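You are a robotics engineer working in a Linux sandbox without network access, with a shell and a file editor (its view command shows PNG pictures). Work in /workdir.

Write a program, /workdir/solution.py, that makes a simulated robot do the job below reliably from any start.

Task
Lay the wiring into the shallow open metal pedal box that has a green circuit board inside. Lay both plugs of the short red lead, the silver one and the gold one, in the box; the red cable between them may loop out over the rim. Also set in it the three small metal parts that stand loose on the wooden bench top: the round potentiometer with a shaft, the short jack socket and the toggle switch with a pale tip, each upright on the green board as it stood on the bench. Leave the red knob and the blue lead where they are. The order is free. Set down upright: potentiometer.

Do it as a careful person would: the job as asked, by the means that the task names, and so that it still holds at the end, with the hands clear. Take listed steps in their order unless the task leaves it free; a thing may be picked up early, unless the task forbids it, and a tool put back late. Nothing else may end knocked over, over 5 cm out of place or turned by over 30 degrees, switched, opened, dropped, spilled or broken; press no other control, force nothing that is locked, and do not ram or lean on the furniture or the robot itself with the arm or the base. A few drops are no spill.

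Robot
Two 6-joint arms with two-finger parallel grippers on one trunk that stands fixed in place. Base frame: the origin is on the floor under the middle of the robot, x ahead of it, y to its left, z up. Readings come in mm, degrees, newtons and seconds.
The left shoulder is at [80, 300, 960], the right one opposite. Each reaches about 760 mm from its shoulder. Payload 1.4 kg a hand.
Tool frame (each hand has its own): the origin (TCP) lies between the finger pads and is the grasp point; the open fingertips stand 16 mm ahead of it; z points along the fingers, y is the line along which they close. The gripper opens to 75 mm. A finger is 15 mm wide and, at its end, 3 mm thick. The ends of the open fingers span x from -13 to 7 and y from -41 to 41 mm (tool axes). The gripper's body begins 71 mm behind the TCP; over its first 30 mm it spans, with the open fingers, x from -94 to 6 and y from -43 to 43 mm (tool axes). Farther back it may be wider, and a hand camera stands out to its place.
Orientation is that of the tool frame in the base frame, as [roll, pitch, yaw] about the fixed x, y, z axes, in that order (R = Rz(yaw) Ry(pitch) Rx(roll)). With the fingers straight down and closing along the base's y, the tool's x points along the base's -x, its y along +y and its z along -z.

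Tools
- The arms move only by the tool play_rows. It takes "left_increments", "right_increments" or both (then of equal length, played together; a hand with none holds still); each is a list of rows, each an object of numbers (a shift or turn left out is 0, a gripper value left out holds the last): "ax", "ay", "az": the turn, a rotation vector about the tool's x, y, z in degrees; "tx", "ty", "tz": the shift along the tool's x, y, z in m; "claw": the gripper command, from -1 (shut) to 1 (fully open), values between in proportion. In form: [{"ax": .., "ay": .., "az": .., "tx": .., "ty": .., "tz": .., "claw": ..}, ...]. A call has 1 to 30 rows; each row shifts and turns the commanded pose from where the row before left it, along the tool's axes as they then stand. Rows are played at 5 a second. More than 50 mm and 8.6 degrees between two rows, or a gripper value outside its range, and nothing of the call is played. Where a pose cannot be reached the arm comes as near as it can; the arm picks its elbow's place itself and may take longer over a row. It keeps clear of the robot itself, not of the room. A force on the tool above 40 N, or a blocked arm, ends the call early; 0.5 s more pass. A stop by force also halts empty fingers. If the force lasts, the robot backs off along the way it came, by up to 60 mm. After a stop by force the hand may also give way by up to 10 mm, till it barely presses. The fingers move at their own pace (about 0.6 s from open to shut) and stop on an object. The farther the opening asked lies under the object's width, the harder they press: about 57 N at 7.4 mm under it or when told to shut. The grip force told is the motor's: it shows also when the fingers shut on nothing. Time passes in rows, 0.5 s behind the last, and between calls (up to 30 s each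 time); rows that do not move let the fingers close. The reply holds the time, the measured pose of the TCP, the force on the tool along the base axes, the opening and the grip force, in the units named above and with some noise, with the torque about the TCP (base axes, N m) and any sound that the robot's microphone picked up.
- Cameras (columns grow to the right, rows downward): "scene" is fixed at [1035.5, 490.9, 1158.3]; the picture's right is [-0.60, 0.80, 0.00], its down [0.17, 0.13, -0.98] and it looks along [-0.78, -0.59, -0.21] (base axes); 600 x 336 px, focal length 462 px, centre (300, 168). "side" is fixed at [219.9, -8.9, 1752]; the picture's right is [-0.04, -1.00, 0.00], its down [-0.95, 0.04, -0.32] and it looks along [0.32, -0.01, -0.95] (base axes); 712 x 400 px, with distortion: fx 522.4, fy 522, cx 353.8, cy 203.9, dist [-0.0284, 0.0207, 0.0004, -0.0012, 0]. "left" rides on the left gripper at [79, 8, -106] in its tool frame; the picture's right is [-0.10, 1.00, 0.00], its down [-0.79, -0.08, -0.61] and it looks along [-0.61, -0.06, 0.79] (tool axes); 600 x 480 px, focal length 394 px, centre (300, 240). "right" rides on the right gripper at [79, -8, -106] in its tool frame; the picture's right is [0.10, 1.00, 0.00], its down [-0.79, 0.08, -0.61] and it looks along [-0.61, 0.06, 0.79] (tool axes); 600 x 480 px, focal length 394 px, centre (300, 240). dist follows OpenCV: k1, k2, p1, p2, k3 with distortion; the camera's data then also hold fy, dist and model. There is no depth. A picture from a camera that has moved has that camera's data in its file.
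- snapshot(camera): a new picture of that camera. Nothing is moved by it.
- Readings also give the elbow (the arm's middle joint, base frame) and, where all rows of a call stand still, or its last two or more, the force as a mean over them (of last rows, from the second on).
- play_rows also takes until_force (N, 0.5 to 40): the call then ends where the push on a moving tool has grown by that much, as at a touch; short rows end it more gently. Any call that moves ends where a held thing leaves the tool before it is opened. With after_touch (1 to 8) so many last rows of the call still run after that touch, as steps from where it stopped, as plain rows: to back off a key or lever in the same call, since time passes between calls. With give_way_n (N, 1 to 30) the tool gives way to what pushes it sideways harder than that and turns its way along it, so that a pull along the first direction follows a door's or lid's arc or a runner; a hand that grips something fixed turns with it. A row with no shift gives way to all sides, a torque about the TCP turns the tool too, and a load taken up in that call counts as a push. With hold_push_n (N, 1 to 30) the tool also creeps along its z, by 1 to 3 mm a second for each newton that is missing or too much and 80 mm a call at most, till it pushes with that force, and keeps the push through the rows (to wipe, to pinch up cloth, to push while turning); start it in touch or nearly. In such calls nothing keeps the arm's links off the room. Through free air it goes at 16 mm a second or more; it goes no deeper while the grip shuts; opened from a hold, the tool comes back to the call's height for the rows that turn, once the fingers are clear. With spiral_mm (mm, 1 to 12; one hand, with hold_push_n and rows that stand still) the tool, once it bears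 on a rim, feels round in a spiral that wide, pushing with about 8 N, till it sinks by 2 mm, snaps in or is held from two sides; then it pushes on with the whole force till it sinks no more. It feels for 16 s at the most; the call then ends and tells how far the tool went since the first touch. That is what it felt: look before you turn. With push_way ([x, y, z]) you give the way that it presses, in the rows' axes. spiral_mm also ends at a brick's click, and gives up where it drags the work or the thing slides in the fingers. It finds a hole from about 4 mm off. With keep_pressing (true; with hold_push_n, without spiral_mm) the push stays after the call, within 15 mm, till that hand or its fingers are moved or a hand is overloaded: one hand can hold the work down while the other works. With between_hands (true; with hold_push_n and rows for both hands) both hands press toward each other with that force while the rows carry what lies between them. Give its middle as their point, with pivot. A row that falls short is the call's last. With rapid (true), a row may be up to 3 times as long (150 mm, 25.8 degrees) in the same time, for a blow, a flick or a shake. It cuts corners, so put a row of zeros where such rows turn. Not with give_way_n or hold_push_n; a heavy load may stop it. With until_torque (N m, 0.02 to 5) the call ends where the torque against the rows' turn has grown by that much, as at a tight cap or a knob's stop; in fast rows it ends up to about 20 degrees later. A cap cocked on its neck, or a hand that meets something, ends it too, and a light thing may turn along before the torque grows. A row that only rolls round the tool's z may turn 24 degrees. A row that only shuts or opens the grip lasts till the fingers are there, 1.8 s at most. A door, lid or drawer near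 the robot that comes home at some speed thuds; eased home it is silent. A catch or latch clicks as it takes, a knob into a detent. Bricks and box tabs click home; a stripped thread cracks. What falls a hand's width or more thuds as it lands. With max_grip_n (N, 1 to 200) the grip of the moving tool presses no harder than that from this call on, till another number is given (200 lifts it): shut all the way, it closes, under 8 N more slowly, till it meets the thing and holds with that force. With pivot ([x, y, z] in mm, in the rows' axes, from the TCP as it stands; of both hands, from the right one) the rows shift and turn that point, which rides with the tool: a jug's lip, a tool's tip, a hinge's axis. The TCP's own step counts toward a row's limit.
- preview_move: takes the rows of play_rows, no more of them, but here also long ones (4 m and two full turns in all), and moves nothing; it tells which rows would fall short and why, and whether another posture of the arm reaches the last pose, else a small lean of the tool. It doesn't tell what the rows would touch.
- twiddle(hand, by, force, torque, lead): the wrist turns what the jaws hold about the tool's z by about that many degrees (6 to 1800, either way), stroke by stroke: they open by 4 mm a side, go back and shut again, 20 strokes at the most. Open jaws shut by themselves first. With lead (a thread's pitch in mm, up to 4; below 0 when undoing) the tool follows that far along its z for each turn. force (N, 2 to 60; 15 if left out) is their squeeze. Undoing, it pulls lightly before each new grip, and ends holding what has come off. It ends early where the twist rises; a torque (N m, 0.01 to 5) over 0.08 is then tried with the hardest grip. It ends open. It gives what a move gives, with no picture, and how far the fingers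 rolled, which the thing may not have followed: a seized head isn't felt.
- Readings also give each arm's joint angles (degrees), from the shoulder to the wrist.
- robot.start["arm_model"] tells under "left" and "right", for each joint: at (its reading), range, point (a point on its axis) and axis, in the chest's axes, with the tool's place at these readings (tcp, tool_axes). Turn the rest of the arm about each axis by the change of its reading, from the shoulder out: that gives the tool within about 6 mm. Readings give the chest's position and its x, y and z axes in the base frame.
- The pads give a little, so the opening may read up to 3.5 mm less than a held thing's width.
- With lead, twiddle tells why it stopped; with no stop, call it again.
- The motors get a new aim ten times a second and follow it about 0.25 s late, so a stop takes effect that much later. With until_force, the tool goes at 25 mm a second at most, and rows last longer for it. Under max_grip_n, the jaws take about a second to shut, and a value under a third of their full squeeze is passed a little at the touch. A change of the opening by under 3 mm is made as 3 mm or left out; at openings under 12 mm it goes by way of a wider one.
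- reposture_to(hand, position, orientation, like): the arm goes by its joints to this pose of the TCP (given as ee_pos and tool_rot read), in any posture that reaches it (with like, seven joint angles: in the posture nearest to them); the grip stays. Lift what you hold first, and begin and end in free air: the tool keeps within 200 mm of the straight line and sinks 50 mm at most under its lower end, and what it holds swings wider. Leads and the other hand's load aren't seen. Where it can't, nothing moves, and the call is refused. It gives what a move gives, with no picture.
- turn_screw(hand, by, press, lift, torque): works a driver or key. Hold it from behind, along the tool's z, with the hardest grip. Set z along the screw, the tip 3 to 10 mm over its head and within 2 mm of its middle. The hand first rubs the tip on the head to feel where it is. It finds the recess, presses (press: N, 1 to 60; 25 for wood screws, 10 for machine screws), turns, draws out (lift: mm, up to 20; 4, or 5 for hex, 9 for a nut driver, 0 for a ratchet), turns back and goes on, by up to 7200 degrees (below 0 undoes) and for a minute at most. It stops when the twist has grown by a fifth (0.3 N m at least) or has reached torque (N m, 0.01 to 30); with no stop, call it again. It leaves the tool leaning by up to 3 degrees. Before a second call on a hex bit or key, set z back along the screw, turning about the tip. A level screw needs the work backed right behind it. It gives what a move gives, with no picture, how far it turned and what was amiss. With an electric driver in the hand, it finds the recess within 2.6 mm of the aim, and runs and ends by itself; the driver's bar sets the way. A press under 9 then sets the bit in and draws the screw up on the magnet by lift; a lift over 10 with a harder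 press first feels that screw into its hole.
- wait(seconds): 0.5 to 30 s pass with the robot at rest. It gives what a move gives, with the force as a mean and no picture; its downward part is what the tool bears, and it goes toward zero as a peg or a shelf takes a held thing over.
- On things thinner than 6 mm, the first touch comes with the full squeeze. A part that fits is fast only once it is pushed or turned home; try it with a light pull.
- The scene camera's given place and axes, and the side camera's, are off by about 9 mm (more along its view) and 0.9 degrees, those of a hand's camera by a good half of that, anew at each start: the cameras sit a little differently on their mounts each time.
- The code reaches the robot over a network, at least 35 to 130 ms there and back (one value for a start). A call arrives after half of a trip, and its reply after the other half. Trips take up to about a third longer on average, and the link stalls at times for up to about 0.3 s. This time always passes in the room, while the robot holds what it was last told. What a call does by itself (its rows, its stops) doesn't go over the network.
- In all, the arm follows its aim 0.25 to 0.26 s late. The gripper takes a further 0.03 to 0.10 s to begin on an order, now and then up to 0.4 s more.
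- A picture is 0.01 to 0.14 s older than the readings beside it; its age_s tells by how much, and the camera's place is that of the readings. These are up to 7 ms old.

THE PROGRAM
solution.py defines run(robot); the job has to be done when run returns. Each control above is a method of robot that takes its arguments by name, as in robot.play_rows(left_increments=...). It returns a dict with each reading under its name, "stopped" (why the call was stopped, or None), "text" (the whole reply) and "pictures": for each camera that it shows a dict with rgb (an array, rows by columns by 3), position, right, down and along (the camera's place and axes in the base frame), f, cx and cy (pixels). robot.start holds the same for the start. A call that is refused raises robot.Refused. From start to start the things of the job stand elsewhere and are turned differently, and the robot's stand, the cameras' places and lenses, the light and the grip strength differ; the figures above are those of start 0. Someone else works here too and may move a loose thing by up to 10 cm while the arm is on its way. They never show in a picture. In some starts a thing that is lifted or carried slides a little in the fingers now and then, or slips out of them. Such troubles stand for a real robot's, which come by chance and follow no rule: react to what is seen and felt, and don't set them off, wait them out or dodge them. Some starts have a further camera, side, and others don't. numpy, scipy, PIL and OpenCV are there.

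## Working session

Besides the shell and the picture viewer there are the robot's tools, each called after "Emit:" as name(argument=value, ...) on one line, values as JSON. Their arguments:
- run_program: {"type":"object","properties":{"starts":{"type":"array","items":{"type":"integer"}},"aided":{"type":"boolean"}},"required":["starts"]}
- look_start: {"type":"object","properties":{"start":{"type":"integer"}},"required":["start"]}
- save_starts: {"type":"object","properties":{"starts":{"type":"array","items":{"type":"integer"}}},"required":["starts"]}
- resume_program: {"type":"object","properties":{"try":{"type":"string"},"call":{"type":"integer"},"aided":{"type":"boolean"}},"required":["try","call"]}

Start 0 reads:
t: 0.0
left_ee_pos: [398.1, 297.8, 885.5]
left_tool_rot: [-179.6, 0.4, 179.6]
left_contact_force: [-0.4, -0.1, 0.8]
left_ft_torque: [-0.01, -0.04, 0.0]
left_width: 74.9
left_grasp_force: 0.1
left_joint angles: [0.2, 26.6, 0.0, 93.3, 59.8, 89.6, -0.2]
left_elbow: [198.1, 299.2, 1196.0]
right_ee_pos: [397.8, -300.4, 884.2]
right_tool_rot: [-179.5, 0.2, -179.5]
right_contact_force: [0.5, 0.4, -0.5]
right_ft_torque: [-0.05, -0.01, 0.06]
right_width: 74.9
right_grasp_force: 0.0
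right_joint angles: [0.2, 26.8, 0.0, 93.3, 59.7, 90.5, -0.3]
right_elbow: [199.1, -299.2, 1195.9]
chest position: [-0.0, -0.1, 959.9]
chest axes: [[1.0, 0.0, 0.0], [0.0, 1.0, 0.0], [0.0, 0.0, 1.0]]
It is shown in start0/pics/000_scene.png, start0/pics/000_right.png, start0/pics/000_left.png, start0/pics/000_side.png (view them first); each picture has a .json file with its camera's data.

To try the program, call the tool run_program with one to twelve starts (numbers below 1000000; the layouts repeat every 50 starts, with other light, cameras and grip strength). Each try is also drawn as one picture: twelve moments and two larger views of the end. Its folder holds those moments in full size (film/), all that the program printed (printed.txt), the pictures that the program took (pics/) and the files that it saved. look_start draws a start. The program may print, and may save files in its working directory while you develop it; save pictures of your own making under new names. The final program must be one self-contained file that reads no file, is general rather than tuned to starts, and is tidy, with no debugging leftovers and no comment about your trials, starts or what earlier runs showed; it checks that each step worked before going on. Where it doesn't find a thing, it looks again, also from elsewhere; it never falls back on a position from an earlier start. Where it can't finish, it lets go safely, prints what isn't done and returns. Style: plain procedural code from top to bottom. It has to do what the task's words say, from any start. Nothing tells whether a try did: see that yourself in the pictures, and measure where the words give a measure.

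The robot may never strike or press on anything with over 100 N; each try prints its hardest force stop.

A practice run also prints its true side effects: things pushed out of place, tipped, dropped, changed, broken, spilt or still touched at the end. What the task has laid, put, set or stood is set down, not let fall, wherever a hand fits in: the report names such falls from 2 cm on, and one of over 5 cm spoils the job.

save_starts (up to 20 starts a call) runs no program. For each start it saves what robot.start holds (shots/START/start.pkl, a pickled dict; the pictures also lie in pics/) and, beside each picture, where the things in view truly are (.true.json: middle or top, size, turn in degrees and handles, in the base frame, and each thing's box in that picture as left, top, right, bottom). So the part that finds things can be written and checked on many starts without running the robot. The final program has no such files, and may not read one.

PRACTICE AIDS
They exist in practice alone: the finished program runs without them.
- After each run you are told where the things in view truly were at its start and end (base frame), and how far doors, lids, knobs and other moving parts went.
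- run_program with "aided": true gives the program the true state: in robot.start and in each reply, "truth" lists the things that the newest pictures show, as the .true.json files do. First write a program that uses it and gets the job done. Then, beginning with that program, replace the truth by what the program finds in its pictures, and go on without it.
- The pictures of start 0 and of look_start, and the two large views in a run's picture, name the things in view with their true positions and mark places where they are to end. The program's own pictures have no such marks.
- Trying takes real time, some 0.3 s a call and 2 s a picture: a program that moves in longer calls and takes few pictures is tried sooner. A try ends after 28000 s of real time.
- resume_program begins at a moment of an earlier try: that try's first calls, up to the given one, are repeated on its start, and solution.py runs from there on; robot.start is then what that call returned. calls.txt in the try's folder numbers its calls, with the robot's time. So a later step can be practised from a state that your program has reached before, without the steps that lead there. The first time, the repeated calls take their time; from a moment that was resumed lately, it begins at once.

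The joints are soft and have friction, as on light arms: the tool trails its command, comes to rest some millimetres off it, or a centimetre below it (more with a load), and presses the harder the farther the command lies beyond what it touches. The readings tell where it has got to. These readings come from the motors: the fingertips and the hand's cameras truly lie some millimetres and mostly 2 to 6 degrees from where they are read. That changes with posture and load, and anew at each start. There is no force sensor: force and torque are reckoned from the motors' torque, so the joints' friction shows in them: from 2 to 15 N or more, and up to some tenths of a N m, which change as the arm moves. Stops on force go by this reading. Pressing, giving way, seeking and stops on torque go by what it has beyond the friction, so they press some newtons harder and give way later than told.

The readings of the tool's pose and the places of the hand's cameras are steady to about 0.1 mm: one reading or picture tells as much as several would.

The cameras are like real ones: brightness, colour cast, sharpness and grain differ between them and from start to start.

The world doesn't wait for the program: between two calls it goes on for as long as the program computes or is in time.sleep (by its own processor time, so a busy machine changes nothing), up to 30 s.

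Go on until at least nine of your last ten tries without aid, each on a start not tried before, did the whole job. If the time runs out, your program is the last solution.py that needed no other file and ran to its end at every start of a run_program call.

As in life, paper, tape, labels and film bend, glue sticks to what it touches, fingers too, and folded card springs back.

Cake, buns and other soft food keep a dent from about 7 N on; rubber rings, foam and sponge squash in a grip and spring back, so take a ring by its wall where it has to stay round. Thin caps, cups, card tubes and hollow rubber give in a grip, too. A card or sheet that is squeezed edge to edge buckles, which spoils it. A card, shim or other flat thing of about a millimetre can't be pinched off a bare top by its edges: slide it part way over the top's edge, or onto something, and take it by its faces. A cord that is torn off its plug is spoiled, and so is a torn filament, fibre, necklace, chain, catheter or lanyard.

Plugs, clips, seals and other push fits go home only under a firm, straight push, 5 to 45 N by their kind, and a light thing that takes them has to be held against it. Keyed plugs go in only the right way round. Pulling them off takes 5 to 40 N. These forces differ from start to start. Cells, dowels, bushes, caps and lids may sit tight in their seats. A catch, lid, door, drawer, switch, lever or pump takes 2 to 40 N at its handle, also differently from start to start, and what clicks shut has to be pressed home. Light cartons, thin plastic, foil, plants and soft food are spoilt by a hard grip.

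```bash
cd /workdir; ls -laR . | head -50; nproc; free -g; python3 -c "import sys, numpy, scipy, cv2, PIL; print(sys.version, numpy.__version__, scipy.__version__, cv2.__version__, PIL.__version__)"; pip list 2>/dev/null
```

```text
.:
total 16
drwxr-xr-x  4 agent agent 4096 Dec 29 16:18 .
drwxr-xr-x 22 root  root  4096 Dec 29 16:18 ..
drwxr-xr-x  2 agent agent 4096 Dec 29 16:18 pics
drwxr-xr-x  3 agent agent 4096 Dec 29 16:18 start0

./pics:
total 8
drwxr-xr-x 2 agent agent 4096 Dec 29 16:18 .
drwxr-xr-x 4 agent agent 4096 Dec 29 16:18 ..

./start0:
total 12
drwxr-xr-x 3 agent agent 4096 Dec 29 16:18 .
drwxr-xr-x 4 agent agent 4096 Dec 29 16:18 ..
drwxr-xr-x 2 agent agent 4096 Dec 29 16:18 pics

./start0/pics:
total 1512
drwxr-xr-x 2 agent agent   4096 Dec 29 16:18 .
drwxr-xr-x 3 agent agent   4096 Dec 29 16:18 ..
-rw-r--r-- 1 agent agent    196 Jan  1  1970 000_left.json
-rw-r--r-- 1 agent agent 367194 Jan  1  1970 000_left.png
-rw-r--r-- 1 agent agent    196 Jan  1  1970 000_right.json
-rw-r--r-- 1 agent agent 382207 Jan  1  1970 000_right.png
-rw-r--r-- 1 agent agent    195 Jan  1  1970 000_scene.json
-rw-r--r-- 1 agent agent 362248 Jan  1  1970 000_scene.png
-rw-r--r-- 1 agent agent    273 Jan  1  1970 000_side.json
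-rw-r--r-- 1 agent agent 404732 Jan  1  1970 000_side.png
2
               total        used        free      shared  buff/cache   available
Mem:               3           0           3           0           0           3
Swap:              0           0           0
3.13.15 (main, Aug  5 2026, 12:25:43) [GCC 15.3.0] 2.3.5 1.16.1 4.12.0 12.3.0
```

View /workdir/start0/pics/000_scene.png

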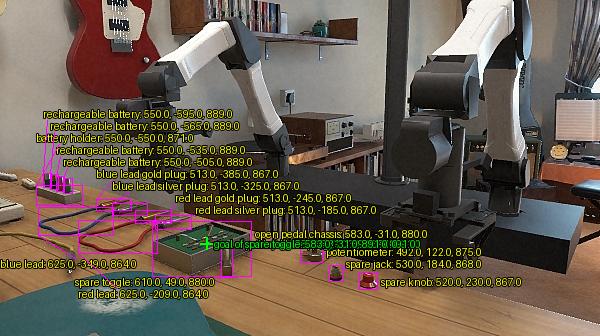

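View /workdir/start0/pics/000_right.png

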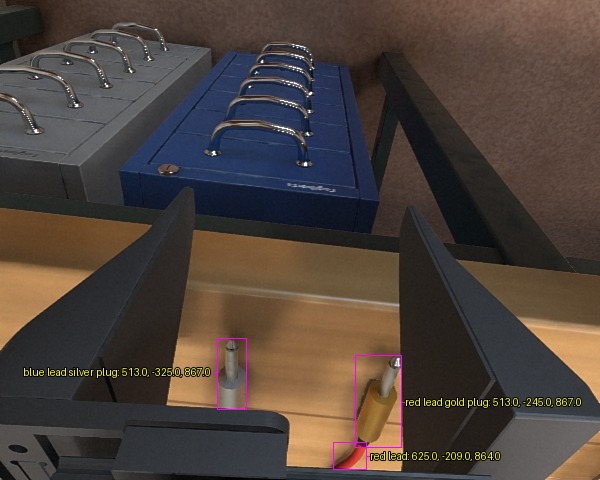

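View /workdir/start0/pics/000_left.png

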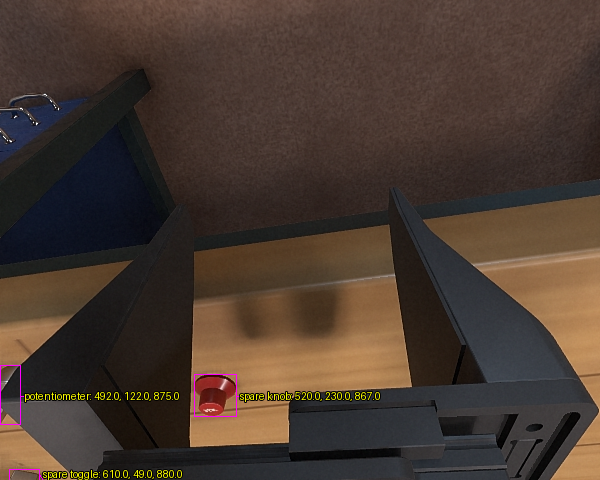

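View /workdir/start0/pics/000_side.png

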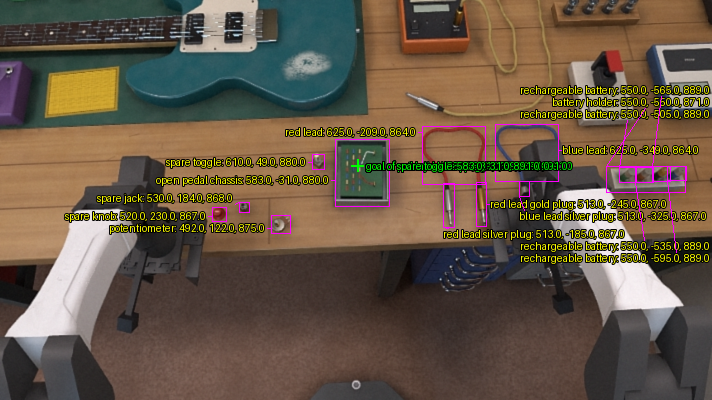

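Emit:
save_starts(starts=[0,1,2,3,4,5,6,7,8,9,10,11,12,13,14,15,16,17,18,19])

```text
shots/0: start.pkl, pics/000_scene.true.json, pics/000_right.true.json, pics/000_left.true.json, pics/000_side.true.json
shots/1: start.pkl, pics/000_scene.true.json, pics/000_right.true.json, pics/000_left.true.json, pics/000_side.true.json
shots/2: start.pkl, pics/000_scene.true.json, pics/000_right.true.json, pics/000_left.true.json, pics/000_side.true.json
shots/3: start.pkl, pics/000_scene.true.json, pics/000_right.true.json, pics/000_left.true.json, pics/000_side.true.json
shots/4: start.pkl, pics/000_scene.true.json, pics/000_right.true.json, pics/000_left.true.json, pics/000_side.true.json
shots/5: start.pkl, pics/000_scene.true.json, pics/000_right.true.json, pics/000_left.true.json, pics/000_side.true.json
shots/6: start.pkl, pics/000_scene.true.json, pics/000_right.true.json, pics/000_left.true.json, pics/000_side.true.json
start 7: the simulator could not run this start; take another
shots/8: start.pkl, pics/000_scene.true.json, pics/000_right.true.json, pics/000_left.true.json, pics/000_side.true.json
shots/9: start.pkl, pics/000_scene.true.json, pics/000_right.true.json, pics/000_left.true.json, pics/000_side.true.json
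shots/10: start.pkl, pics/000_scene.true.json, pics/000_right.true.json, pics/000_left.true.json, pics/000_side.true.json
shots/11: start.pkl, pics/000_scene.true.json, pics/000_right.true.json, pics/000_left.true.json, pics/000_side.true.json
shots/12: start.pkl, pics/000_scene.true.json, pics/000_right.true.json, pics/000_left.true.json, pics/000_side.true.json
shots/13: start.pkl, pics/000_scene.true.json, pics/000_right.true.json, pics/000_left.true.json, pics/000_side.true.json
shots/14: start.pkl, pics/000_scene.true.json, pics/000_right.true.json, pics/000_left.true.json, pics/000_side.true.json
shots/15: start.pkl, pics/000_scene.true.json, pics/000_right.true.json, pics/000_left.true.json, pics/000_side.true.json
shots/16: start.pkl, pics/000_scene.true.json, pics/000_right.true.json, pics/000_left.true.json, pics/000_side.true.json
shots/17: start.pkl, pics/000_scene.true.json, pics/000_right.true.json, pics/000_left.true.json, pics/000_side.true.json
shots/18: start.pkl, pics/000_scene.true.json, pics/000_right.true.json, pics/000_left.true.json, pics/000_side.true.json
start 19: the simulator could not run this start; take another
```

```bash
cd /workdir; for f in start0/pics/*.json; do echo $f; cat $f; echo; done; ls -R shots | head -40
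```

```text
start0/pics/000_left.json
{"position": [317.3, 306.0, 991.4], "right": [0.1058, 0.9944, -0.0075], "down": [0.7822, -0.0786, 0.618], "along": [0.6139, -0.0712, -0.7861], "f": 394.5, "cx": 300.0, "cy": 240.0, "age_s": 0.026}
start0/pics/000_right.json
{"position": [317.9, -307.6, 989.5], "right": [-0.1054, 0.9944, -0.0103], "down": [0.7838, 0.0894, 0.6145], "along": [0.612, 0.0568, -0.7889], "f": 394.5, "cx": 300.0, "cy": 240.0, "age_s": 0.038}
start0/pics/000_scene.json
{"position": [1035.5, 490.9, 1158.3], "right": [-0.6008, 0.7994, 0.0], "down": [0.1706, 0.1282, -0.977], "along": [-0.781, -0.5869, -0.2134], "f": 461.6, "cx": 300.0, "cy": 168.0, "age_s": 0.041}
start0/pics/000_side.json
{"position": [219.9, -8.9, 1752.0], "right": [-0.0414, -0.9991, 0.0], "down": [-0.9465, 0.0393, -0.3203], "along": [0.32, -0.0133, -0.9473], "f": 522.4, "cx": 353.8, "cy": 203.9, "fy": 522.0, "dist": [-0.0284, 0.0207, 0.0004, -0.0012, 0], "model": "radial", "age_s": 0.027}
shots:
0
1
10
11
12
13
14
15
16
17
18
2
3
4
5
6
8
9

shots/0:
pics
start.pkl

shots/0/pics:
000_left.json
000_left.png
000_left.true.json
000_right.json
000_right.png
000_right.true.json
000_scene.json
000_scene.png
000_scene.true.json
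000_side.json
000_side.png
000_side.true.json

shots/1:
pics
```

```bash
cd /workdir; cat shots/0/pics/000_side.true.json; echo; python3 -c "
import pickle
d=pickle.load(open('shots/0/start.pkl','rb'))
for k,v in d.items():
    if k=='pictures':
        for c,p in v.items(): print(c,{a:(b.shape if a=='rgb' else b) for a,b in p.items()})
    else: print(k,':',v)
"
```

```text
{"time_s": 0.0, "things": [{"name": "red lead silver plug", "centre": [513.0, -185.0, 867.0], "size": [15.0, 15.0, 64.0], "yaw": -90.0, "tilt": 90, "foot_top_z": [860.0, 875.0], "box": [443, 183, 454, 227]}, {"name": "open pedal chassis", "centre": [583.0, -31.0, 880.0], "size": [120.0, 95.0, 40.0], "yaw": -3.0, "tilt": 0, "foot_top_z": [860.0, 900.0], "box": [335, 139, 389, 206]}, {"name": "red lead gold plug", "centre": [513.0, -245.0, 867.0], "size": [15.0, 15.0, 64.0], "yaw": 90.0, "tilt": 90, "foot_top_z": [860.0, 875.0], "box": [476, 182, 486, 226]}, {"name": "potentiometer", "centre": [492.0, 122.0, 875.0], "size": [24.0, 24.0, 30.0], "yaw": 36.0, "tilt": 0, "foot_top_z": [860.0, 890.0], "box": [271, 215, 290, 233]}, {"name": "spare jack", "centre": [530.0, 184.0, 868.0], "size": [18.0, 17.0, 16.0], "yaw": 136.0, "tilt": 0, "foot_top_z": [860.0, 876.0], "box": [239, 202, 249, 212]}, {"name": "spare toggle", "centre": [610.0, 49.0, 880.0], "size": [18.0, 14.0, 40.0], "yaw": -130.0, "tilt": 0, "foot_top_z": [860.0, 900.0], "box": [312, 154, 324, 169]}, {"name": "blue lead silver plug", "centre": [513.0, -325.0, 867.0], "size": [15.0, 15.0, 64.0], "yaw": -90.0, "tilt": 90, "foot_top_z": [860.0, 875.0], "box": [519, 181, 529, 196]}, {"name": "spare knob", "centre": [520.0, 230.0, 867.0], "size": [25.0, 25.0, 15.0], "yaw": 90.0, "tilt": 0, "foot_top_z": [860.0, 875.0], "box": [212, 207, 226, 221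]}, {"name": "blue lead gold plug", "centre": [513.0, -385.0, 867.0], "size": [15.0, 15.0, 64.0], "yaw": 90.0, "tilt": 90, "foot_top_z": [860.0, 875.0]}, {"name": "blue lead", "centre": [625.0, -349.0, 864.0], "corners": [[555.0, -325.0, 867.0], [555.0, -385.0, 867.0], [662.0, -399.0, 863.0], [662.0, -297.0, 863.0]], "top_z": 867.0, "box": [495, 124, 558, 181]}, {"name": "red lead", "centre": [625.0, -209.0, 864.0], "corners": [[555.0, -185.0, 867.0], [555.0, -245.0, 867.0], [659.0, -257.0, 863.0], [662.0, -158.0, 863.0]], "top_z": 867.0, "box": [422, 126, 485, 184]}, {"name": "rechargeable battery", "centre": [550.0, -505.0, 889.0], "size": [14.0, 14.0, 50.0], "yaw": -90.0, "tilt": 0, "foot_top_z": [864.0, 914.0], "box": [619, 167, 636, 182]}, {"name": "rechargeable battery", "centre": [550.0, -535.0, 889.0], "size": [14.0, 14.0, 50.0], "yaw": -90.0, "tilt": 0, "foot_top_z": [864.0, 914.0], "box": [635, 167, 653, 182]}, {"name": "battery holder", "centre": [550.0, -550.0, 871.0], "size": [130.0, 40.0, 22.0], "yaw": -90.0, "tilt": 0, "foot_top_z": [860.0, 882.0], "box": [606, 166, 685, 192]}, {"name": "rechargeable battery", "centre": [550.0, -565.0, 889.0], "size": [14.0, 14.0, 50.0], "yaw": -90.0, "tilt": 0, "foot_top_z": [864.0, 914.0], "box": [652, 166, 670, 181]}, {"name": "rechargeable battery", "centre": [550.0, -595.0, 889.0], "size": [14.0, 14.0, 50.0], "yaw": -90.0, "tilt": 0, "foot_top_z": [864.0, 914.0], "box": [667, 166, 686, 180]}]}
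stopped : None
text : t: 0.0
left_ee_pos: [398.1, 297.8, 885.5]
left_tool_rot: [-179.6, 0.4, 179.6]
left_contact_force: [-0.4, -0.1, 0.8]
left_ft_torque: [-0.01, -0.04, 0.0]
left_width: 74.9
left_grasp_force: 0.1
left_joint angles: [0.2, 26.6, 0.0, 93.3, 59.8, 89.6, -0.2]
left_elbow: [198.1, 299.2, 1196.0]
right_ee_pos: [397.8, -300.4, 884.2]
right_tool_rot: [-179.5, 0.2, -179.5]
right_contact_force: [0.5, 0.4, -0.5]
right_ft_torque: [-0.05, -0.01, 0.06]
right_width: 74.9
right_grasp_force: 0.0
right_joint angles: [0.2, 26.8, 0.0, 93.3, 59.7, 90.5, -0.3]
right_elbow: [199.1, -299.2, 1195.9]
chest position: [-0.0, -0.1, 959.9]
chest axes: [[1.0, 0.0, 0.0], [0.0, 1.0, 0.0], [0.0, 0.0, 1.0]]
t : 0.0
left_ee_pos : [398.1, 297.8, 885.5]
left_tool_rot : [-179.6, 0.4, 179.6]
left_contact_force : [-0.4, -0.1, 0.8]
left_ft_torque : [-0.01, -0.04, 0.0]
left_width : 74.9
left_grasp_force : 0.1
left_joint angles : [0.2, 26.6, 0.0, 93.3, 59.8, 89.6, -0.2]
left_elbow : [198.1, 299.2, 1196.0]
right_ee_pos : [397.8, -300.4, 884.2]
right_tool_rot : [-179.5, 0.2, -179.5]
right_contact_force : [0.5, 0.4, -0.5]
right_ft_torque : [-0.05, -0.01, 0.06]
right_width : 74.9
right_grasp_force : 0.0
right_joint angles : [0.2, 26.8, 0.0, 93.3, 59.7, 90.5, -0.3]
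right_elbow : [199.1, -299.2, 1195.9]
chest position : [-0.0, -0.1, 959.9]
chest axes : [[1.0, 0.0, 0.0], [0.0, 1.0, 0.0], [0.0, 0.0, 1.0]]
scene {'position': array([1035.5,  490.9, 1158.3]), 'right': array([-0.6008,  0.7994,  0.    ]), 'down': array([ 0.1706,  0.1282, -0.977 ]), 'along': array([-0.781 , -0.5869, -0.2134]), 'f': 461.6, 'cx': 300.0, 'cy': 168.0, 'age_s': 0.041, 'rgb': (336, 600, 3)}
right {'position': array([ 317.9, -307.6,  989.5]), 'right': array([-0.1054,  0.9944, -0.0103]), 'down': array([0.7838, 0.0894, 0.6145]), 'along': array([ 0.612 ,  0.0568, -0.7889]), 'f': 394.5, 'cx': 300.0, 'cy': 240.0, 'age_s': 0.038, 'rgb': (480, 600, 3)}
left {'position': array([317.3, 306. , 991.4]), 'right': array([ 0.1058,  0.9944, -0.0075]), 'down': array([ 0.7822, -0.0786,  0.618 ]), 'along': array([ 0.6139, -0.0712, -0.7861]), 'f': 394.5, 'cx': 300.0, 'cy': 240.0, 'age_s': 0.026, 'rgb': (480, 600, 3)}
side {'position': array([ 219.9,   -8.9, 1752. ]), 'right': array([-0.0414, -0.9991,  0.    ]), 'down': array([-0.9465,  0.0393, -0.3203]), 'along': array([ 0.32  , -0.0133, -0.9473]), 'f': 522.4, 'cx': 353.8, 'cy': 203.9, 'fy': 522.0, 'dist': array([-0.0284,  0.0207,  0.0004, -0.0012,  0.    ]), 'model': 'radial', 'age_s': 0.027, 'rgb': (400, 712, 3)}
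arm_model : {'left': {'at': [0.21, 26.57, 0.0, 93.29, 59.77, 89.64, -0.22], 'range': [[-148.0, 173.0], [-88.0, 118.0], [0.0, 0.0], [2.0, 175.0], [-88.0, 88.0], [2.0, 178.0], [-118.0, 118.0]], 'point': [[60.0, 300.0, -40.9], [80.0, 299.9, 0.0], [80.0, 299.9, 0.0], [198.1, 299.5, 236.1], [440.4, 298.6, 166.2], [480.4, 298.5, 92.4], [441.1, 298.4, 56.9]], 'axis': [[0.0, 0.0, -1.0], [0.0037, 1.0, 0.0], [0.0, 0.0, 0.0], [0.0037, 1.0, 0.0], [0.0037, 1.0, 0.0], [1.0, -0.0037, 0.0065], [-0.0065, 0.0064, 1.0]], 'slides': [False, False, False, False, False, False, False], 'tcp': [398.0, 297.9, -74.4], 'tool_axes': [[-1.0, 0.0074, -0.0065], [0.0075, 1.0, -0.0063], [0.0065, -0.0064, -1.0]]}, 'right': {'at': [0.21, 26.82, 0.0, 93.27, 59.7, 90.47, -0.28], 'range': [[-148.0, 173.0], [-88.0, 118.0], [0.0, 0.0], [2.0, 175.0], [-88.0, 88.0], [2.0, 178.0], [-118.0, 118.0]], 'point': [[60.0, -300.0, -40.9], [80.0, -299.9, 0.0], [80.0, -299.9, 0.0], [199.1, -299.5, 235.6], [441.2, -298.6, 164.7], [480.9, -298.4, 90.8], [441.6, -298.9, 55.4]], 'axis': [[0.0, 0.0, 1.0], [-0.0037, 1.0, 0.0], [0.0, 0.0, 0.0], [-0.0037, 1.0, 0.0], [-0.0037, 1.0, 0.0], [-1.0, -0.0037, -0.0036], [0.0036, -0.0081, -1.0]], 'slides': [False, False, False, False, False, False, False], 'tcp': [398.0, -300.3, -75.8], 'tool_axes': [[-1.0, -0.0086, -0.0035], [-0.0085, 0.9999, -0.0081], [0.0036, -0.0081, -1.0]]}}
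```

Emit:
save_starts(starts=[20,21,22,23,24,25,26,27,28,29])

```text
shots/20: start.pkl, pics/000_scene.true.json, pics/000_right.true.json, pics/000_left.true.json, pics/000_side.true.json
shots/21: start.pkl, pics/000_scene.true.json, pics/000_right.true.json, pics/000_left.true.json, pics/000_side.true.json
shots/22: start.pkl, pics/000_scene.true.json, pics/000_right.true.json, pics/000_left.true.json, pics/000_side.true.json
shots/23: start.pkl, pics/000_scene.true.json, pics/000_right.true.json, pics/000_left.true.json, pics/000_side.true.json
shots/24: start.pkl, pics/000_scene.true.json, pics/000_right.true.json, pics/000_left.true.json, pics/000_side.true.json
shots/25: start.pkl, pics/000_scene.true.json, pics/000_right.true.json, pics/000_left.true.json, pics/000_side.true.json
shots/26: start.pkl, pics/000_scene.true.json, pics/000_right.true.json, pics/000_left.true.json, pics/000_side.true.json
shots/27: start.pkl, pics/000_scene.true.json, pics/000_right.true.json, pics/000_left.true.json, pics/000_side.true.json
start 28: the simulator could not run this start; take another
shots/29: start.pkl, pics/000_scene.true.json, pics/000_right.true.json, pics/000_left.true.json, pics/000_side.true.json
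```

```bash
cd /workdir; cat > summ.py <<'E'
import json,glob,os,pickle,sys
for s in sorted(int(x) for x in os.listdir('shots')):
    th={}
    for f in glob.glob(f'shots/{s}/pics/*.true.json'):
        for t in json.load(open(f))['things']: th[t['name']]=t
    d=pickle.load(open(f'shots/{s}/start.pkl','rb'))
    print(s,list(d['pictures']),d['left_ee_pos'],d['right_ee_pos'],d['chest position'], d['pictures']['scene']['position'], d['pictures']['scene']['f'], d['pictures']['left']['f'])
    for n in ['open pedal chassis','red lead silver plug','red lead gold plug','red lead','blue lead silver plug','blue lead gold plug','potentiometer','spare jack','spare toggle','spare knob']:
        t=th.get(n)
        if t: print('    ',n,t['centre'],t.get('size'),t.get('yaw'),t.get('foot_top_z'),t.get('corners',''))
        else: print('    ',n,'--')
E
python3 summ.py | head -150
```

```text
0 ['scene', 'right', 'left', 'side'] [398.1, 297.8, 885.5] [397.8, -300.4, 884.2] [-0.0, -0.1, 959.9] [1035.5  490.9 1158.3] 461.6 394.5
     open pedal chassis [583.0, -31.0, 880.0] [120.0, 95.0, 40.0] -3.0 [860.0, 900.0] 
     red lead silver plug [513.0, -185.0, 867.0] [15.0, 15.0, 64.0] -90.0 [860.0, 875.0] 
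     red lead gold plug [513.0, -245.0, 867.0] [15.0, 15.0, 64.0] 90.0 [860.0, 875.0] 
     red lead [625.0, -209.0, 864.0] None None None [[555.0, -185.0, 867.0], [555.0, -245.0, 867.0], [659.0, -257.0, 863.0], [662.0, -158.0, 863.0]]
     blue lead silver plug [513.0, -325.0, 867.0] [15.0, 15.0, 64.0] -90.0 [860.0, 875.0] 
     blue lead gold plug [513.0, -385.0, 867.0] [15.0, 15.0, 64.0] 90.0 [860.0, 875.0] 
     potentiometer [492.0, 122.0, 875.0] [24.0, 24.0, 30.0] 36.0 [860.0, 890.0] 
     spare jack [530.0, 184.0, 868.0] [18.0, 17.0, 16.0] 136.0 [860.0, 876.0] 
     spare toggle [610.0, 49.0, 880.0] [18.0, 14.0, 40.0] -130.0 [860.0, 900.0] 
     spare knob [520.0, 230.0, 867.0] [25.0, 25.0, 15.0] 90.0 [860.0, 875.0] 
1 ['scene', 'right', 'left', 'side'] [398.2, 300.0, 885.0] [397.4, -301.0, 884.6] [-0.1, -0.0, 960.1] [1134.5 -365.4 1129.2] 461.6 394.5
     open pedal chassis [540.0, 35.0, 880.0] [120.0, 95.0, 40.0] 171.0 [860.0, 900.0] 
     red lead silver plug [513.0, -135.0, 867.0] [15.0, 15.0, 64.0] -90.0 [860.0, 875.0] 
     red lead gold plug [513.0, -195.0, 867.0] [15.0, 15.0, 64.0] 90.0 [860.0, 875.0] 
     red lead [625.0, -159.0, 864.0] None None None [[555.0, -135.0, 867.0], [555.0, -195.0, 867.0], [659.0, -207.0, 863.0], [662.0, -108.0, 863.0]]
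     blue lead silver plug [513.0, -275.0, 867.0] [15.0, 15.0, 64.0] -90.0 [860.0, 875.0] 
     blue lead gold plug [513.0, -335.0, 867.0] [15.0, 15.0, 64.0] 90.0 [860.0, 875.0] 
     potentiometer [614.0, 226.0, 875.0] [24.0, 24.0, 30.0] -112.0 [860.0, 890.0] 
     spare jack [538.0, 217.0, 868.0] [18.0, 17.0, 16.0] 75.0 [860.0, 876.0] 
     spare toggle [640.0, 180.0, 880.0] [18.0, 14.0, 40.0] -150.0 [860.0, 900.0] 
     spare knob [520.0, 280.0, 867.0] [25.0, 25.0, 15.0] 90.0 [860.0, 875.0] 
2 ['scene', 'right', 'left', 'side'] [396.6, 300.6, 885.9] [397.1, -299.5, 885.2] [0.0, 0.0, 960.1] [1012.4  448.  1218.9] 461.6 394.5
     open pedal chassis [568.0, -79.0, 880.0] [120.0, 95.0, 40.0] -97.0 [860.0, 900.0] 
     red lead silver plug [463.0, -185.0, 867.0] [15.0, 15.0, 64.0] -90.0 [860.0, 875.0] 
     red lead gold plug [463.0, -245.0, 867.0] [15.0, 15.0, 64.0] 90.0 [860.0, 875.0] 
     red lead [575.0, -209.0, 864.0] None None None [[505.0, -185.0, 867.0], [505.0, -245.0, 867.0], [609.0, -257.0, 863.0], [612.0, -158.0, 863.0]]
     blue lead silver plug [463.0, -325.0, 867.0] [15.0, 15.0, 64.0] -90.0 [860.0, 875.0] 
     blue lead gold plug [463.0, -385.0, 867.0] [15.0, 15.0, 64.0] 90.0 [860.0, 875.0] 
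     potentiometer [516.0, 15.0, 875.0] [24.0, 24.0, 30.0] -63.0 [860.0, 890.0] 
     spare jack [491.0, 122.0, 868.0] [18.0, 17.0, 16.0] 50.0 [860.0, 876.0] 
     spare toggle [463.0, 159.0, 880.0] [18.0, 14.0, 40.0] 131.0 [860.0, 900.0] 
     spare knob [470.0, 230.0, 867.0] [25.0, 25.0, 15.0] 90.0 [860.0, 875.0] 
3 ['scene', 'right', 'left', 'side'] [397.3, 299.1, 885.8] [398.7, -300.2, 884.9] [0.1, -0.1, 960.0] [ 993.7  458.3 1170.5] 461.6 394.5
     open pedal chassis [502.0, -30.0, 880.0] [120.0, 95.0, 40.0] 23.0 [860.0, 900.0] 
     red lead silver plug [463.0, -185.0, 867.0] [15.0, 15.0, 64.0] -90.0 [860.0, 875.0] 
     red lead gold plug [463.0, -245.0, 867.0] [15.0, 15.0, 64.0] 90.0 [860.0, 875.0] 
     red lead [575.0, -209.0, 864.0] None None None [[505.0, -185.0, 867.0], [505.0, -245.0, 867.0], [609.0, -257.0, 863.0], [612.0, -158.0, 863.0]]
     blue lead silver plug [463.0, -325.0, 867.0] [15.0, 15.0, 64.0] -90.0 [860.0, 875.0] 
     blue lead gold plug [463.0, -385.0, 867.0] [15.0, 15.0, 64.0] 90.0 [860.0, 875.0] 
     potentiometer [509.0, 116.0, 875.0] [24.0, 24.0, 30.0] -64.0 [860.0, 890.0] 
     spare jack [519.0, 240.0, 868.0] [18.0, 17.0, 16.0] -134.0 [860.0, 876.0] 
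     spare toggle [567.0, 221.0, 880.0] [18.0, 14.0, 40.0] 153.0 [860.0, 900.0] 
     spare knob [470.0, 230.0, 867.0] [25.0, 25.0, 15.0] 90.0 [860.0, 875.0] 
4 ['scene', 'right', 'left', 'side'] [398.0, 300.8, 884.8] [398.7, -303.3, 884.3] [0.1, 0.1, 960.0] [1060.3  505.3 1198.6] 455.0 394.5
     open pedal chassis [575.0, -71.0, 880.0] [120.0, 95.0, 40.0] 176.0 [860.0, 900.0] 
     red lead silver plug [513.0, -185.0, 867.0] [15.0, 15.0, 64.0] -90.0 [860.0, 875.0] 
     red lead gold plug [513.0, -245.0, 867.0] [15.0, 15.0, 64.0] 90.0 [860.0, 875.0] 
     red lead [625.0, -209.0, 864.0] None None None [[555.0, -185.0, 867.0], [555.0, -245.0, 867.0], [659.0, -257.0, 863.0], [662.0, -158.0, 863.0]]
     blue lead silver plug [513.0, -325.0, 867.0] [15.0, 15.0, 64.0] -90.0 [860.0, 875.0] 
     blue lead gold plug [513.0, -385.0, 867.0] [15.0, 15.0, 64.0] 90.0 [860.0, 875.0] 
     potentiometer [463.0, 222.0, 875.0] [24.0, 24.0, 30.0] -10.0 [860.0, 890.0] 
     spare jack [683.0, 247.0, 868.0] [18.0, 17.0, 16.0] 25.0 [860.0, 876.0] 
     spare toggle [569.0, 6.0, 880.0] [18.0, 14.0, 40.0] -62.0 [860.0, 900.0] 
     spare knob [520.0, 230.0, 867.0] [25.0, 25.0, 15.0] 90.0 [860.0, 875.0] 
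5 ['scene', 'right', 'left', 'side'] [399.7, 298.3, 885.2] [397.1, -300.8, 884.4] [0.1, 0.1, 960.1] [1192.4  -70.9 1303. ] 461.6 394.5
     open pedal chassis [628.0, -53.0, 880.0] [120.0, 95.0, 40.0] 88.0 [860.0, 900.0] 
     red lead silver plug [513.0, -185.0, 867.0] [15.0, 15.0, 64.0] -90.0 [860.0, 875.0] 
     red lead gold plug [513.0, -245.0, 867.0] [15.0, 15.0, 64.0] 90.0 [860.0, 875.0] 
     red lead [625.0, -209.0, 864.0] None None None [[555.0, -185.0, 867.0], [555.0, -245.0, 867.0], [659.0, -257.0, 863.0], [662.0, -158.0, 863.0]]
     blue lead silver plug [513.0, -325.0, 867.0] [15.0, 15.0, 64.0] -90.0 [860.0, 875.0] 
     blue lead gold plug [513.0, -385.0, 867.0] [15.0, 15.0, 64.0] 90.0 [860.0, 875.0] 
     potentiometer [538.0, 127.0, 875.0] [24.0, 24.0, 30.0] -26.0 [860.0, 890.0] 
     spare jack [631.0, 74.0, 868.0] [18.0, 17.0, 16.0] 29.0 [860.0, 876.0] 
     spare toggle [483.0, 114.0, 880.0] [18.0, 14.0, 40.0] 146.0 [860.0, 900.0] 
     spare knob [520.0, 230.0, 867.0] [25.0, 25.0, 15.0] 90.0 [860.0, 875.0] 
6 ['scene', 'right', 'left', 'side'] [397.7, 299.2, 885.4] [398.1, -299.9, 884.1] [-0.0, 0.1, 959.9] [1152.4 -221.3 1290. ] 461.6 394.5
     open pedal chassis [502.0, -14.0, 880.0] [120.0, 95.0, 40.0] -103.0 [860.0, 900.0] 
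     red lead silver plug [513.0, -185.0, 867.0] [15.0, 15.0, 64.0] -90.0 [860.0, 875.0] 
     red lead gold plug [513.0, -245.0, 867.0] [15.0, 15.0, 64.0] 90.0 [860.0, 875.0] 
     red lead [625.0, -209.0, 864.0] None None None [[555.0, -185.0, 867.0], [555.0, -245.0, 867.0], [659.0, -257.0, 863.0], [662.0, -158.0, 863.0]]
     blue lead silver plug [513.0, -325.0, 867.0] [15.0, 15.0, 64.0] -90.0 [860.0, 875.0] 
     blue lead gold plug [513.0, -385.0, 867.0] [15.0, 15.0, 64.0] 90.0 [860.0, 875.0] 
     potentiometer [532.0, 103.0, 875.0] [24.0, 24.0, 30.0] -26.0 [860.0, 890.0] 
     spare jack [560.0, 227.0, 868.0] [18.0, 17.0, 16.0] 145.0 [860.0, 876.0] 
     spare toggle [665.0, 196.0, 880.0] [18.0, 14.0, 40.0] -31.0 [860.0, 900.0] 
     spare knob [520.0, 230.0, 867.0] [25.0, 25.0, 15.0] 90.0 [860.0, 875.0] 
8 ['scene', 'right', 'left', 'side'] [398.2, 300.7, 885.7] [396.1, -300.3, 884.7] [-0.1, -0.0, 959.8] [1128.5 -440.5 1220.4] 461.6 394.5
     open pedal chassis [584.0, 21.0, 880.0] [120.0, 95.0, 40.0] -51.0 [860.0, 900.0] 
     red lead silver plug [513.0, -135.0, 867.0] [15.0, 15.0, 64.0] -90.0 [860.0, 875.0] 
     red lead gold plug [513.0, -195.0, 867.0] [15.0, 15.0, 64.0] 90.0 [860.0, 875.0] 
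     red lead [625.0, -159.0, 864.0] None None None [[555.0, -135.0, 867.0], [555.0, -195.0, 867.0], [659.0, -207.0, 863.0], [662.0, -108.0, 863.0]]
     blue lead silver plug [513.0, -275.0, 867.0] [15.0, 15.0, 64.0] -90.0 [860.0, 875.0] 
     blue lead gold plug [513.0, -335.0, 867.0] [15.0, 15.0, 64.0] 90.0 [860.0, 875.0] 
     potentiometer [480.0, 108.0, 875.0] [24.0, 24.0, 30.0] -150.0 [860.0, 890.0] 
     spare jack [649.0, 328.0, 868.0] [18.0, 17.0, 16.0] -114.0 [860.0, 876.0] 
     spare toggle [665.0, 149.0, 880.0] [18.0, 14.0, 40.0] 157.0 [860.0, 900.0] 
     spare knob [520.0, 280.0, 867.0] [25.0, 25.0, 15.0] 90.0 [860.0, 875.0] 
9 ['scene', 'right', 'left', 'side'] [396.8, 299.9, 885.3] [396.8, -301.1, 884.8] [0.0, -0.2, 960.0] [ 982.1  506.5 1198.3] 461.6 394.5
     open pedal chassis [550.0, -120.0, 880.0] [120.0, 95.0, 40.0] 180.0 [860.0, 900.0] 
     red lead silver plug [463.0, -235.0, 867.0] [15.0, 15.0, 64.0] -90.0 [860.0, 875.0] 
     red lead gold plug [463.0, -295.0, 867.0] [15.0, 15.0, 64.0] 90.0 [860.0, 875.0] 
     red lead [575.0, -259.0, 864.0] None None None [[505.0, -235.0, 867.0], [505.0, -295.0, 867.0], [609.0, -307.0, 863.0], [612.0, -208.0, 863.0]]
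     blue lead silver plug [463.0, -375.0, 867.0] [15.0, 15.0, 64.0] -90.0 [860.0, 875.0] 
     blue lead gold plug [463.0, -435.0, 867.0] [15.0, 15.0, 64.0] 90.0 [860.0, 875.0] 
     potentiometer [522.0, -32.0, 875.0] [24.0, 24.0, 30.0] -54.0 [860.0, 890.0] 
     spare jack [416.0, 129.0, 868.0] [18.0, 17.0, 16.0] -75.0 [860.0, 876.0] 
     spare toggle [437.0, 4.0, 880.0] [18.0, 14.0, 40.0] 6.0 [860.0, 900.0] 
     spare knob [470.0, 180.0, 867.0] [25.0, 25.0, 15.0] 90.0 [860.0, 875.0] 
10 ['scene', 'right', 'left', 'side'] [398.2, 302.8, 885.5] [396.9, -299.8, 884.5] [-0.1, -0.0, 960.0] [ 686.8 -680.4 1328.2] 461.6 394.5
     open pedal chassis [606.0, -6.0, 880.0] [120.0, 95.0, 40.0] -122.0 [860.0, 900.0] 
     red lead silver plug [513.0, -185.0, 867.0] [15.0, 15.0, 64.0] -90.0 [860.0, 875.0] 
     red lead gold plug [513.0, -245.0, 867.0] [15.0, 15.0, 64.0] 90.0 [860.0, 875.0] 
     red lead [625.0, -209.0, 864.0] None None None [[555.0, -185.0, 867.0], [555.0, -245.0, 867.0], [659.0, -257.0, 863.0], [662.0, -158.0, 863.0]]
     blue lead silver plug [513.0, -325.0, 867.0] [15.0, 15.0, 64.0] -90.0 [860.0, 875.0] 
     blue lead gold plug --
     potentiometer [542.0, 110.0, 875.0] [24.0, 24.0, 30.0] 61.0 [860.0, 890.0] 
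     spare jack [529.0, 187.0, 868.0] [18.0, 17.0, 16.0] 2.0 [860.0, 876.0] 
     spare toggle [674.0, 206.0, 880.0] [18.0, 14.0, 40.0] -26.0 [860.0, 900.0] 
     spare knob [520.0, 230.0, 867.0] [25.0, 25.0, 15.0] 90.0 [860.0, 875.0] 
11 ['scene', 'right', 'left', 'side'] [396.9, 303.0, 885.8] [396.6, -300.3, 884.7] [-0.1, -0.0, 960.0] [ 980.2 -547.7 1241.2] 461.6 394.5
     open pedal chassis [603.0, -80.0, 880.0] [120.0, 95.0, 40.0] -86.0 [860.0, 900.0] 
     red lead silver plug [463.0, -235.0, 867.0] [15.0, 15.0, 64.0] -90.0 [860.0, 875.0] 
     red lead gold plug [463.0, -295.0, 867.0] [15.0, 15.0, 64.0] 90.0 [860.0, 875.0] 
     red lead [575.0, -259.0, 864.0] None None None [[505.0, -235.0, 867.0], [505.0, -295.0, 867.0], [609.0, -307.0, 863.0], [612.0, -208.0, 863.0]]
     blue lead silver plug [463.0, -375.0, 867.0] [15.0, 15.0, 64.0] -90.0 [860.0, 875.0] 
     blue lead gold plug [463.0, -435.0, 867.0] [15.0, 15.0, 64.0] 90.0 [860.0, 875.0] 
     potentiometer [583.0, 105.0, 875.0] [24.0, 24.0, 30.0] 142.0 [860.0, 890.0] 
     spare jack [611.0, 165.0, 868.0] [18.0, 17.0, 16.0] -84.0 [860.0, 876.0] 
     spare toggle [638.0, 126.0, 880.0] [18.0, 14.0, 40.0] -143.0 [860.0, 900.0] 
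     spare knob [470.0, 180.0, 867.0] [25.0, 25.0, 15.0] 90.0 [860.0, 875.0] 
12 ['scene', 'right', 'left', 'side'] [397.0, 298.9, 886.9] [398.8, -300.6, 885.5] [0.0, -0.1, 960.2] [1085.  -305.5 1168.5] 461.6 394.5
     open pedal chassis [509.0, -57.0, 880.0] [120.0, 95.0, 40.0] 7.0 [860.0, 900.0] 
     red lead silver plug [463.0, -185.0, 867.0] [15.0, 15.0, 64.0] -90.0 [860.0, 875.0] 
     red lead gold plug [463.0, -245.0, 867.0] [15.0, 15.0, 64.0] 90.0 [860.0, 875.0] 
     red lead [575.0, -209.0, 864.0] None None None [[505.0, -185.0, 867.0], [505.0, -245.0, 867.0], [609.0, -257.0, 863.0], [612.0, -158.0, 863.0]]
     blue lead silver plug [463.0, -325.0, 867.0] [15.0, 15.0, 64.0] -90.0 [860.0, 875.0] 
     blue lead gold plug [463.0, -385.0, 867.0] [15.0, 15.0, 64.0] 90.0 [860.0, 875.0] 
     potentiometer [412.0, 78.0, 875.0] [24.0, 24.0, 30.0] -71.0 [860.0, 890.0] 
     spare jack [413.0, 178.0, 868.0] [18.0, 17.0, 16.0] -128.0 [860.0, 876.0] 
     spare toggle [525.0, 112.0, 880.0] [18.0, 14.0, 40.0] 174.0 [860.0, 900.0] 
     spare knob [470.0, 230.0, 867.0] [25.0, 25.0, 15.0] 90.0 [860.0, 875.0] 
13 ['scene', 'right', 'left', 'side'] [397.4, 302.6, 885.9] [398.2, -299.4, 885.1] [0.0, -0.1, 960.0] [1020.   418.7 1298. ] 461.6 394.5
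     open pedal chassis [496.0, -51.0, 880.0] [120.0, 95.0, 40.0] -169.0 [860.0, 900.0] 
     red lead silver plug [463.0, -185.0, 867.0] [15.0, 15.0, 64.0] -90.0 [860.0, 875.0] 
     red lead gold plug [463.0, -245.0, 867.0] [15.0, 15.0, 64.0] 90.0 [860.0, 875.0] 
     red lead [575.0, -209.0, 864.0] None None None [[505.0, -185.0, 867.0], [505.0, -245.0, 867.0], [609.0, -257.0, 863.0], [612.0, -158.0, 863.0]]
     blue lead silver plug [463.0, -325.0, 867.0] [15.0, 15.0, 64.0] -90.0 [860.0, 875.0] 
     blue lead gold plug [463.0, -385.0, 867.0] [15.0, 15.0, 64.0] 90.0 [860.0, 875.0] 
     potentiometer [497.0, 139.0, 875.0] [24.0, 24.0, 30.0] -153.0 [860.0, 890.0] 
     spare jack [440.0, 185.0, 868.0] [18.0, 17.0, 16.0] -21.0 [860.0, 876.0] 
     spare toggle [632.0, 134.0, 880.0] [18.0, 14.0, 40.0] 43.0 [860.0, 900.0] 
     spare knob [470.0, 230.0, 867.0] [25.0, 25.0, 15.0] 90.0 [860.0, 875.0] 
14 ['scene', 'right', 'left', 'side'] [397.1, 303.4, 886.5] [398.6, -302.8, 885.5] [-0.0, -0.1, 960.0] [ 966.5  438.7 1331.2] 421.6 394.5
     open pedal chassis [457.0, 3.0, 880.0] [120.0, 95.0, 40.0] -31.0 [860.0, 900.0] 
     red lead silver plug [463.0, -185.0, 867.0] [15.0, 15.0, 64.0] -90.0 [860.0, 875.0] 
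     red lead gold plug [463.0, -245.0, 867.0] [15.0, 15.0, 64.0] 90.0 [860.0, 875.0] 
     red lead [575.0, -209.0, 864.0] None None None [[505.0, -185.0, 867.0], [505.0, -245.0, 867.0], [609.0, -257.0, 863.0], [612.0, -158.0, 863.0]]
     blue lead silver plug [463.0, -325.0, 867.0] [15.0, 15.0, 64.0] -90.0 [860.0, 875.0] 
     blue lead gold plug [463.0, -385.0, 867.0] [15.0, 15.0, 64.0] 90.0 [860.0, 875.0] Traceback (most recent call last):
  File "/workdir/summ.py", line 10, in <module>
    if t: print('    ',n,t['centre'],t.get('size'),t.get('yaw'),t.get('foot_top_z'),t.get('corners',''))
          ~~~~~^^^^^^^^^^^^^^^^^^^^^^^^^^^^^^^^^^^^^^^^^^^^^^^^^^^^^^^^^^^^^^^^^^^^^^^^^^^^^^^^^^^^^^^^^
BrokenPipeError: [Errno 32] Broken pipe
```

```bash
cd /workdir; cat > summ.py <<'E'
import json,glob,os,pickle,sys
for s in sorted(int(x) for x in os.listdir('shots')):
    th={}
    for f in glob.glob(f'shots/{s}/pics/*.true.json'):
        for t in json.load(open(f))['things']: th[t['name']]=t
    d=pickle.load(open(f'shots/{s}/start.pkl','rb'))
    o=f"{s:3d} {'S' if 'side' in d['pictures'] else '-'} "
    for n,k in [('open pedal chassis','box'),('red lead silver plug','sil'),('potentiometer','pot'),('spare jack','jack'),('spare toggle','tog'),('spare knob','knob')]:
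        t=th.get(n)
        if t: o+=f"{k} {t['centre'][0]:.0f},{t['centre'][1]:.0f}"+(f",{t['yaw']:.0f} z{t['foot_top_z'][0]:.0f}" if k=='box' else '')+'  '
        else: o+=k+' -- '
    print(o)
E
python3 summ.py
python3 - <<'E'
import cv2,numpy as np
ims=[cv2.imread(f'/workdir/shots/{s}/pics/000_side.png') for s in [0,1,2,5,9,14]]
print([i.shape for i in ims])
cv2.imwrite('/workdir/m.png',np.vstack([np.hstack(ims[i:i+2]) for i in (0,2,4)]))
E
```

```text
  0 S box 583,-31,-3 z860  sil 513,-185  pot 492,122  jack 530,184  tog 610,49  knob 520,230  
  1 S box 540,35,171 z860  sil 513,-135  pot 614,226  jack 538,217  tog 640,180  knob 520,280  
  2 S box 568,-79,-97 z860  sil 463,-185  pot 516,15  jack 491,122  tog 463,159  knob 470,230  
  3 S box 502,-30,23 z860  sil 463,-185  pot 509,116  jack 519,240  tog 567,221  knob 470,230  
  4 S box 575,-71,176 z860  sil 513,-185  pot 463,222  jack 683,247  tog 569,6  knob 520,230  
  5 S box 628,-53,88 z860  sil 513,-185  pot 538,127  jack 631,74  tog 483,114  knob 520,230  
  6 S box 502,-14,-103 z860  sil 513,-185  pot 532,103  jack 560,227  tog 665,196  knob 520,230  
  8 S box 584,21,-51 z860  sil 513,-135  pot 480,108  jack 649,328  tog 665,149  knob 520,280  
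  9 S box 550,-120,180 z860  sil 463,-235  pot 522,-32  jack 416,129  tog 437,4  knob 470,180  
 10 S box 606,-6,-122 z860  sil 513,-185  pot 542,110  jack 529,187  tog 674,206  knob 520,230  
 11 S box 603,-80,-86 z860  sil 463,-235  pot 583,105  jack 611,165  tog 638,126  knob 470,180  
 12 S box 509,-57,7 z860  sil 463,-185  pot 412,78  jack 413,178  tog 525,112  knob 470,230  
 13 S box 496,-51,-169 z860  sil 463,-185  pot 497,139  jack 440,185  tog 632,134  knob 470,230  
 14 S box 457,3,-31 z860  sil 463,-185  pot 584,55  jack 581,251  tog 485,110  knob 470,230  
 15 S box 543,-48,-31 z860  sil 463,-185  pot 494,140  jack 429,130  tog 505,85  knob 470,230  
 16 S box 578,-73,171 z860  sil 463,-185  pot 574,109  jack 510,257  tog 487,128  knob 470,230  
 17 S box 528,-32,100 z860  sil 463,-185  pot 518,208  jack 550,294  tog 634,132  knob 470,230  
 18 S box 546,27,-72 z860  sil 463,-135  pot 563,235  jack 530,135  tog 520,267  knob 470,280  
 20 S box 577,-4,55 z860  sil 513,-135  pot 551,128  jack 675,302  tog 659,148  knob 520,280  
 21 S box 583,-31,70 z860  sil 463,-185  pot 433,-16  jack 620,188  tog 467,174  knob 470,230  
 22 S box 423,-33,94 z860  sil 413,-135  pot 395,65  jack 371,236  tog 549,182  knob 420,280  
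 23 S box 479,-10,6 z860  sil 463,-185  pot 575,194  jack 581,67  tog 462,69  knob 470,230  
 24 S box 496,-67,-146 z860  sil 463,-185  pot 462,62  jack 453,160  tog 510,39  knob 470,230  
 25 S box 600,-120,180 z860  sil 513,-235  pot 573,-38  jack 498,34  tog 693,141  knob 520,180  
 26 S box 453,-54,178 z860  sil 463,-235  pot 576,107  jack 415,154  tog 576,-79  knob 470,180  
 27 S box 522,-3,-132 z860  sil 463,-135  pot 546,216  jack 593,281  tog 529,124  knob 470,280  
 29 S box 538,-10,-26 z860  sil 463,-135  pot 536,121  jack 466,208  tog 579,207  knob 470,280  
[(400, 712, 3), (400, 712, 3), (400, 712, 3), (400, 712, 3), (400, 712, 3), (400, 712, 3)]
```

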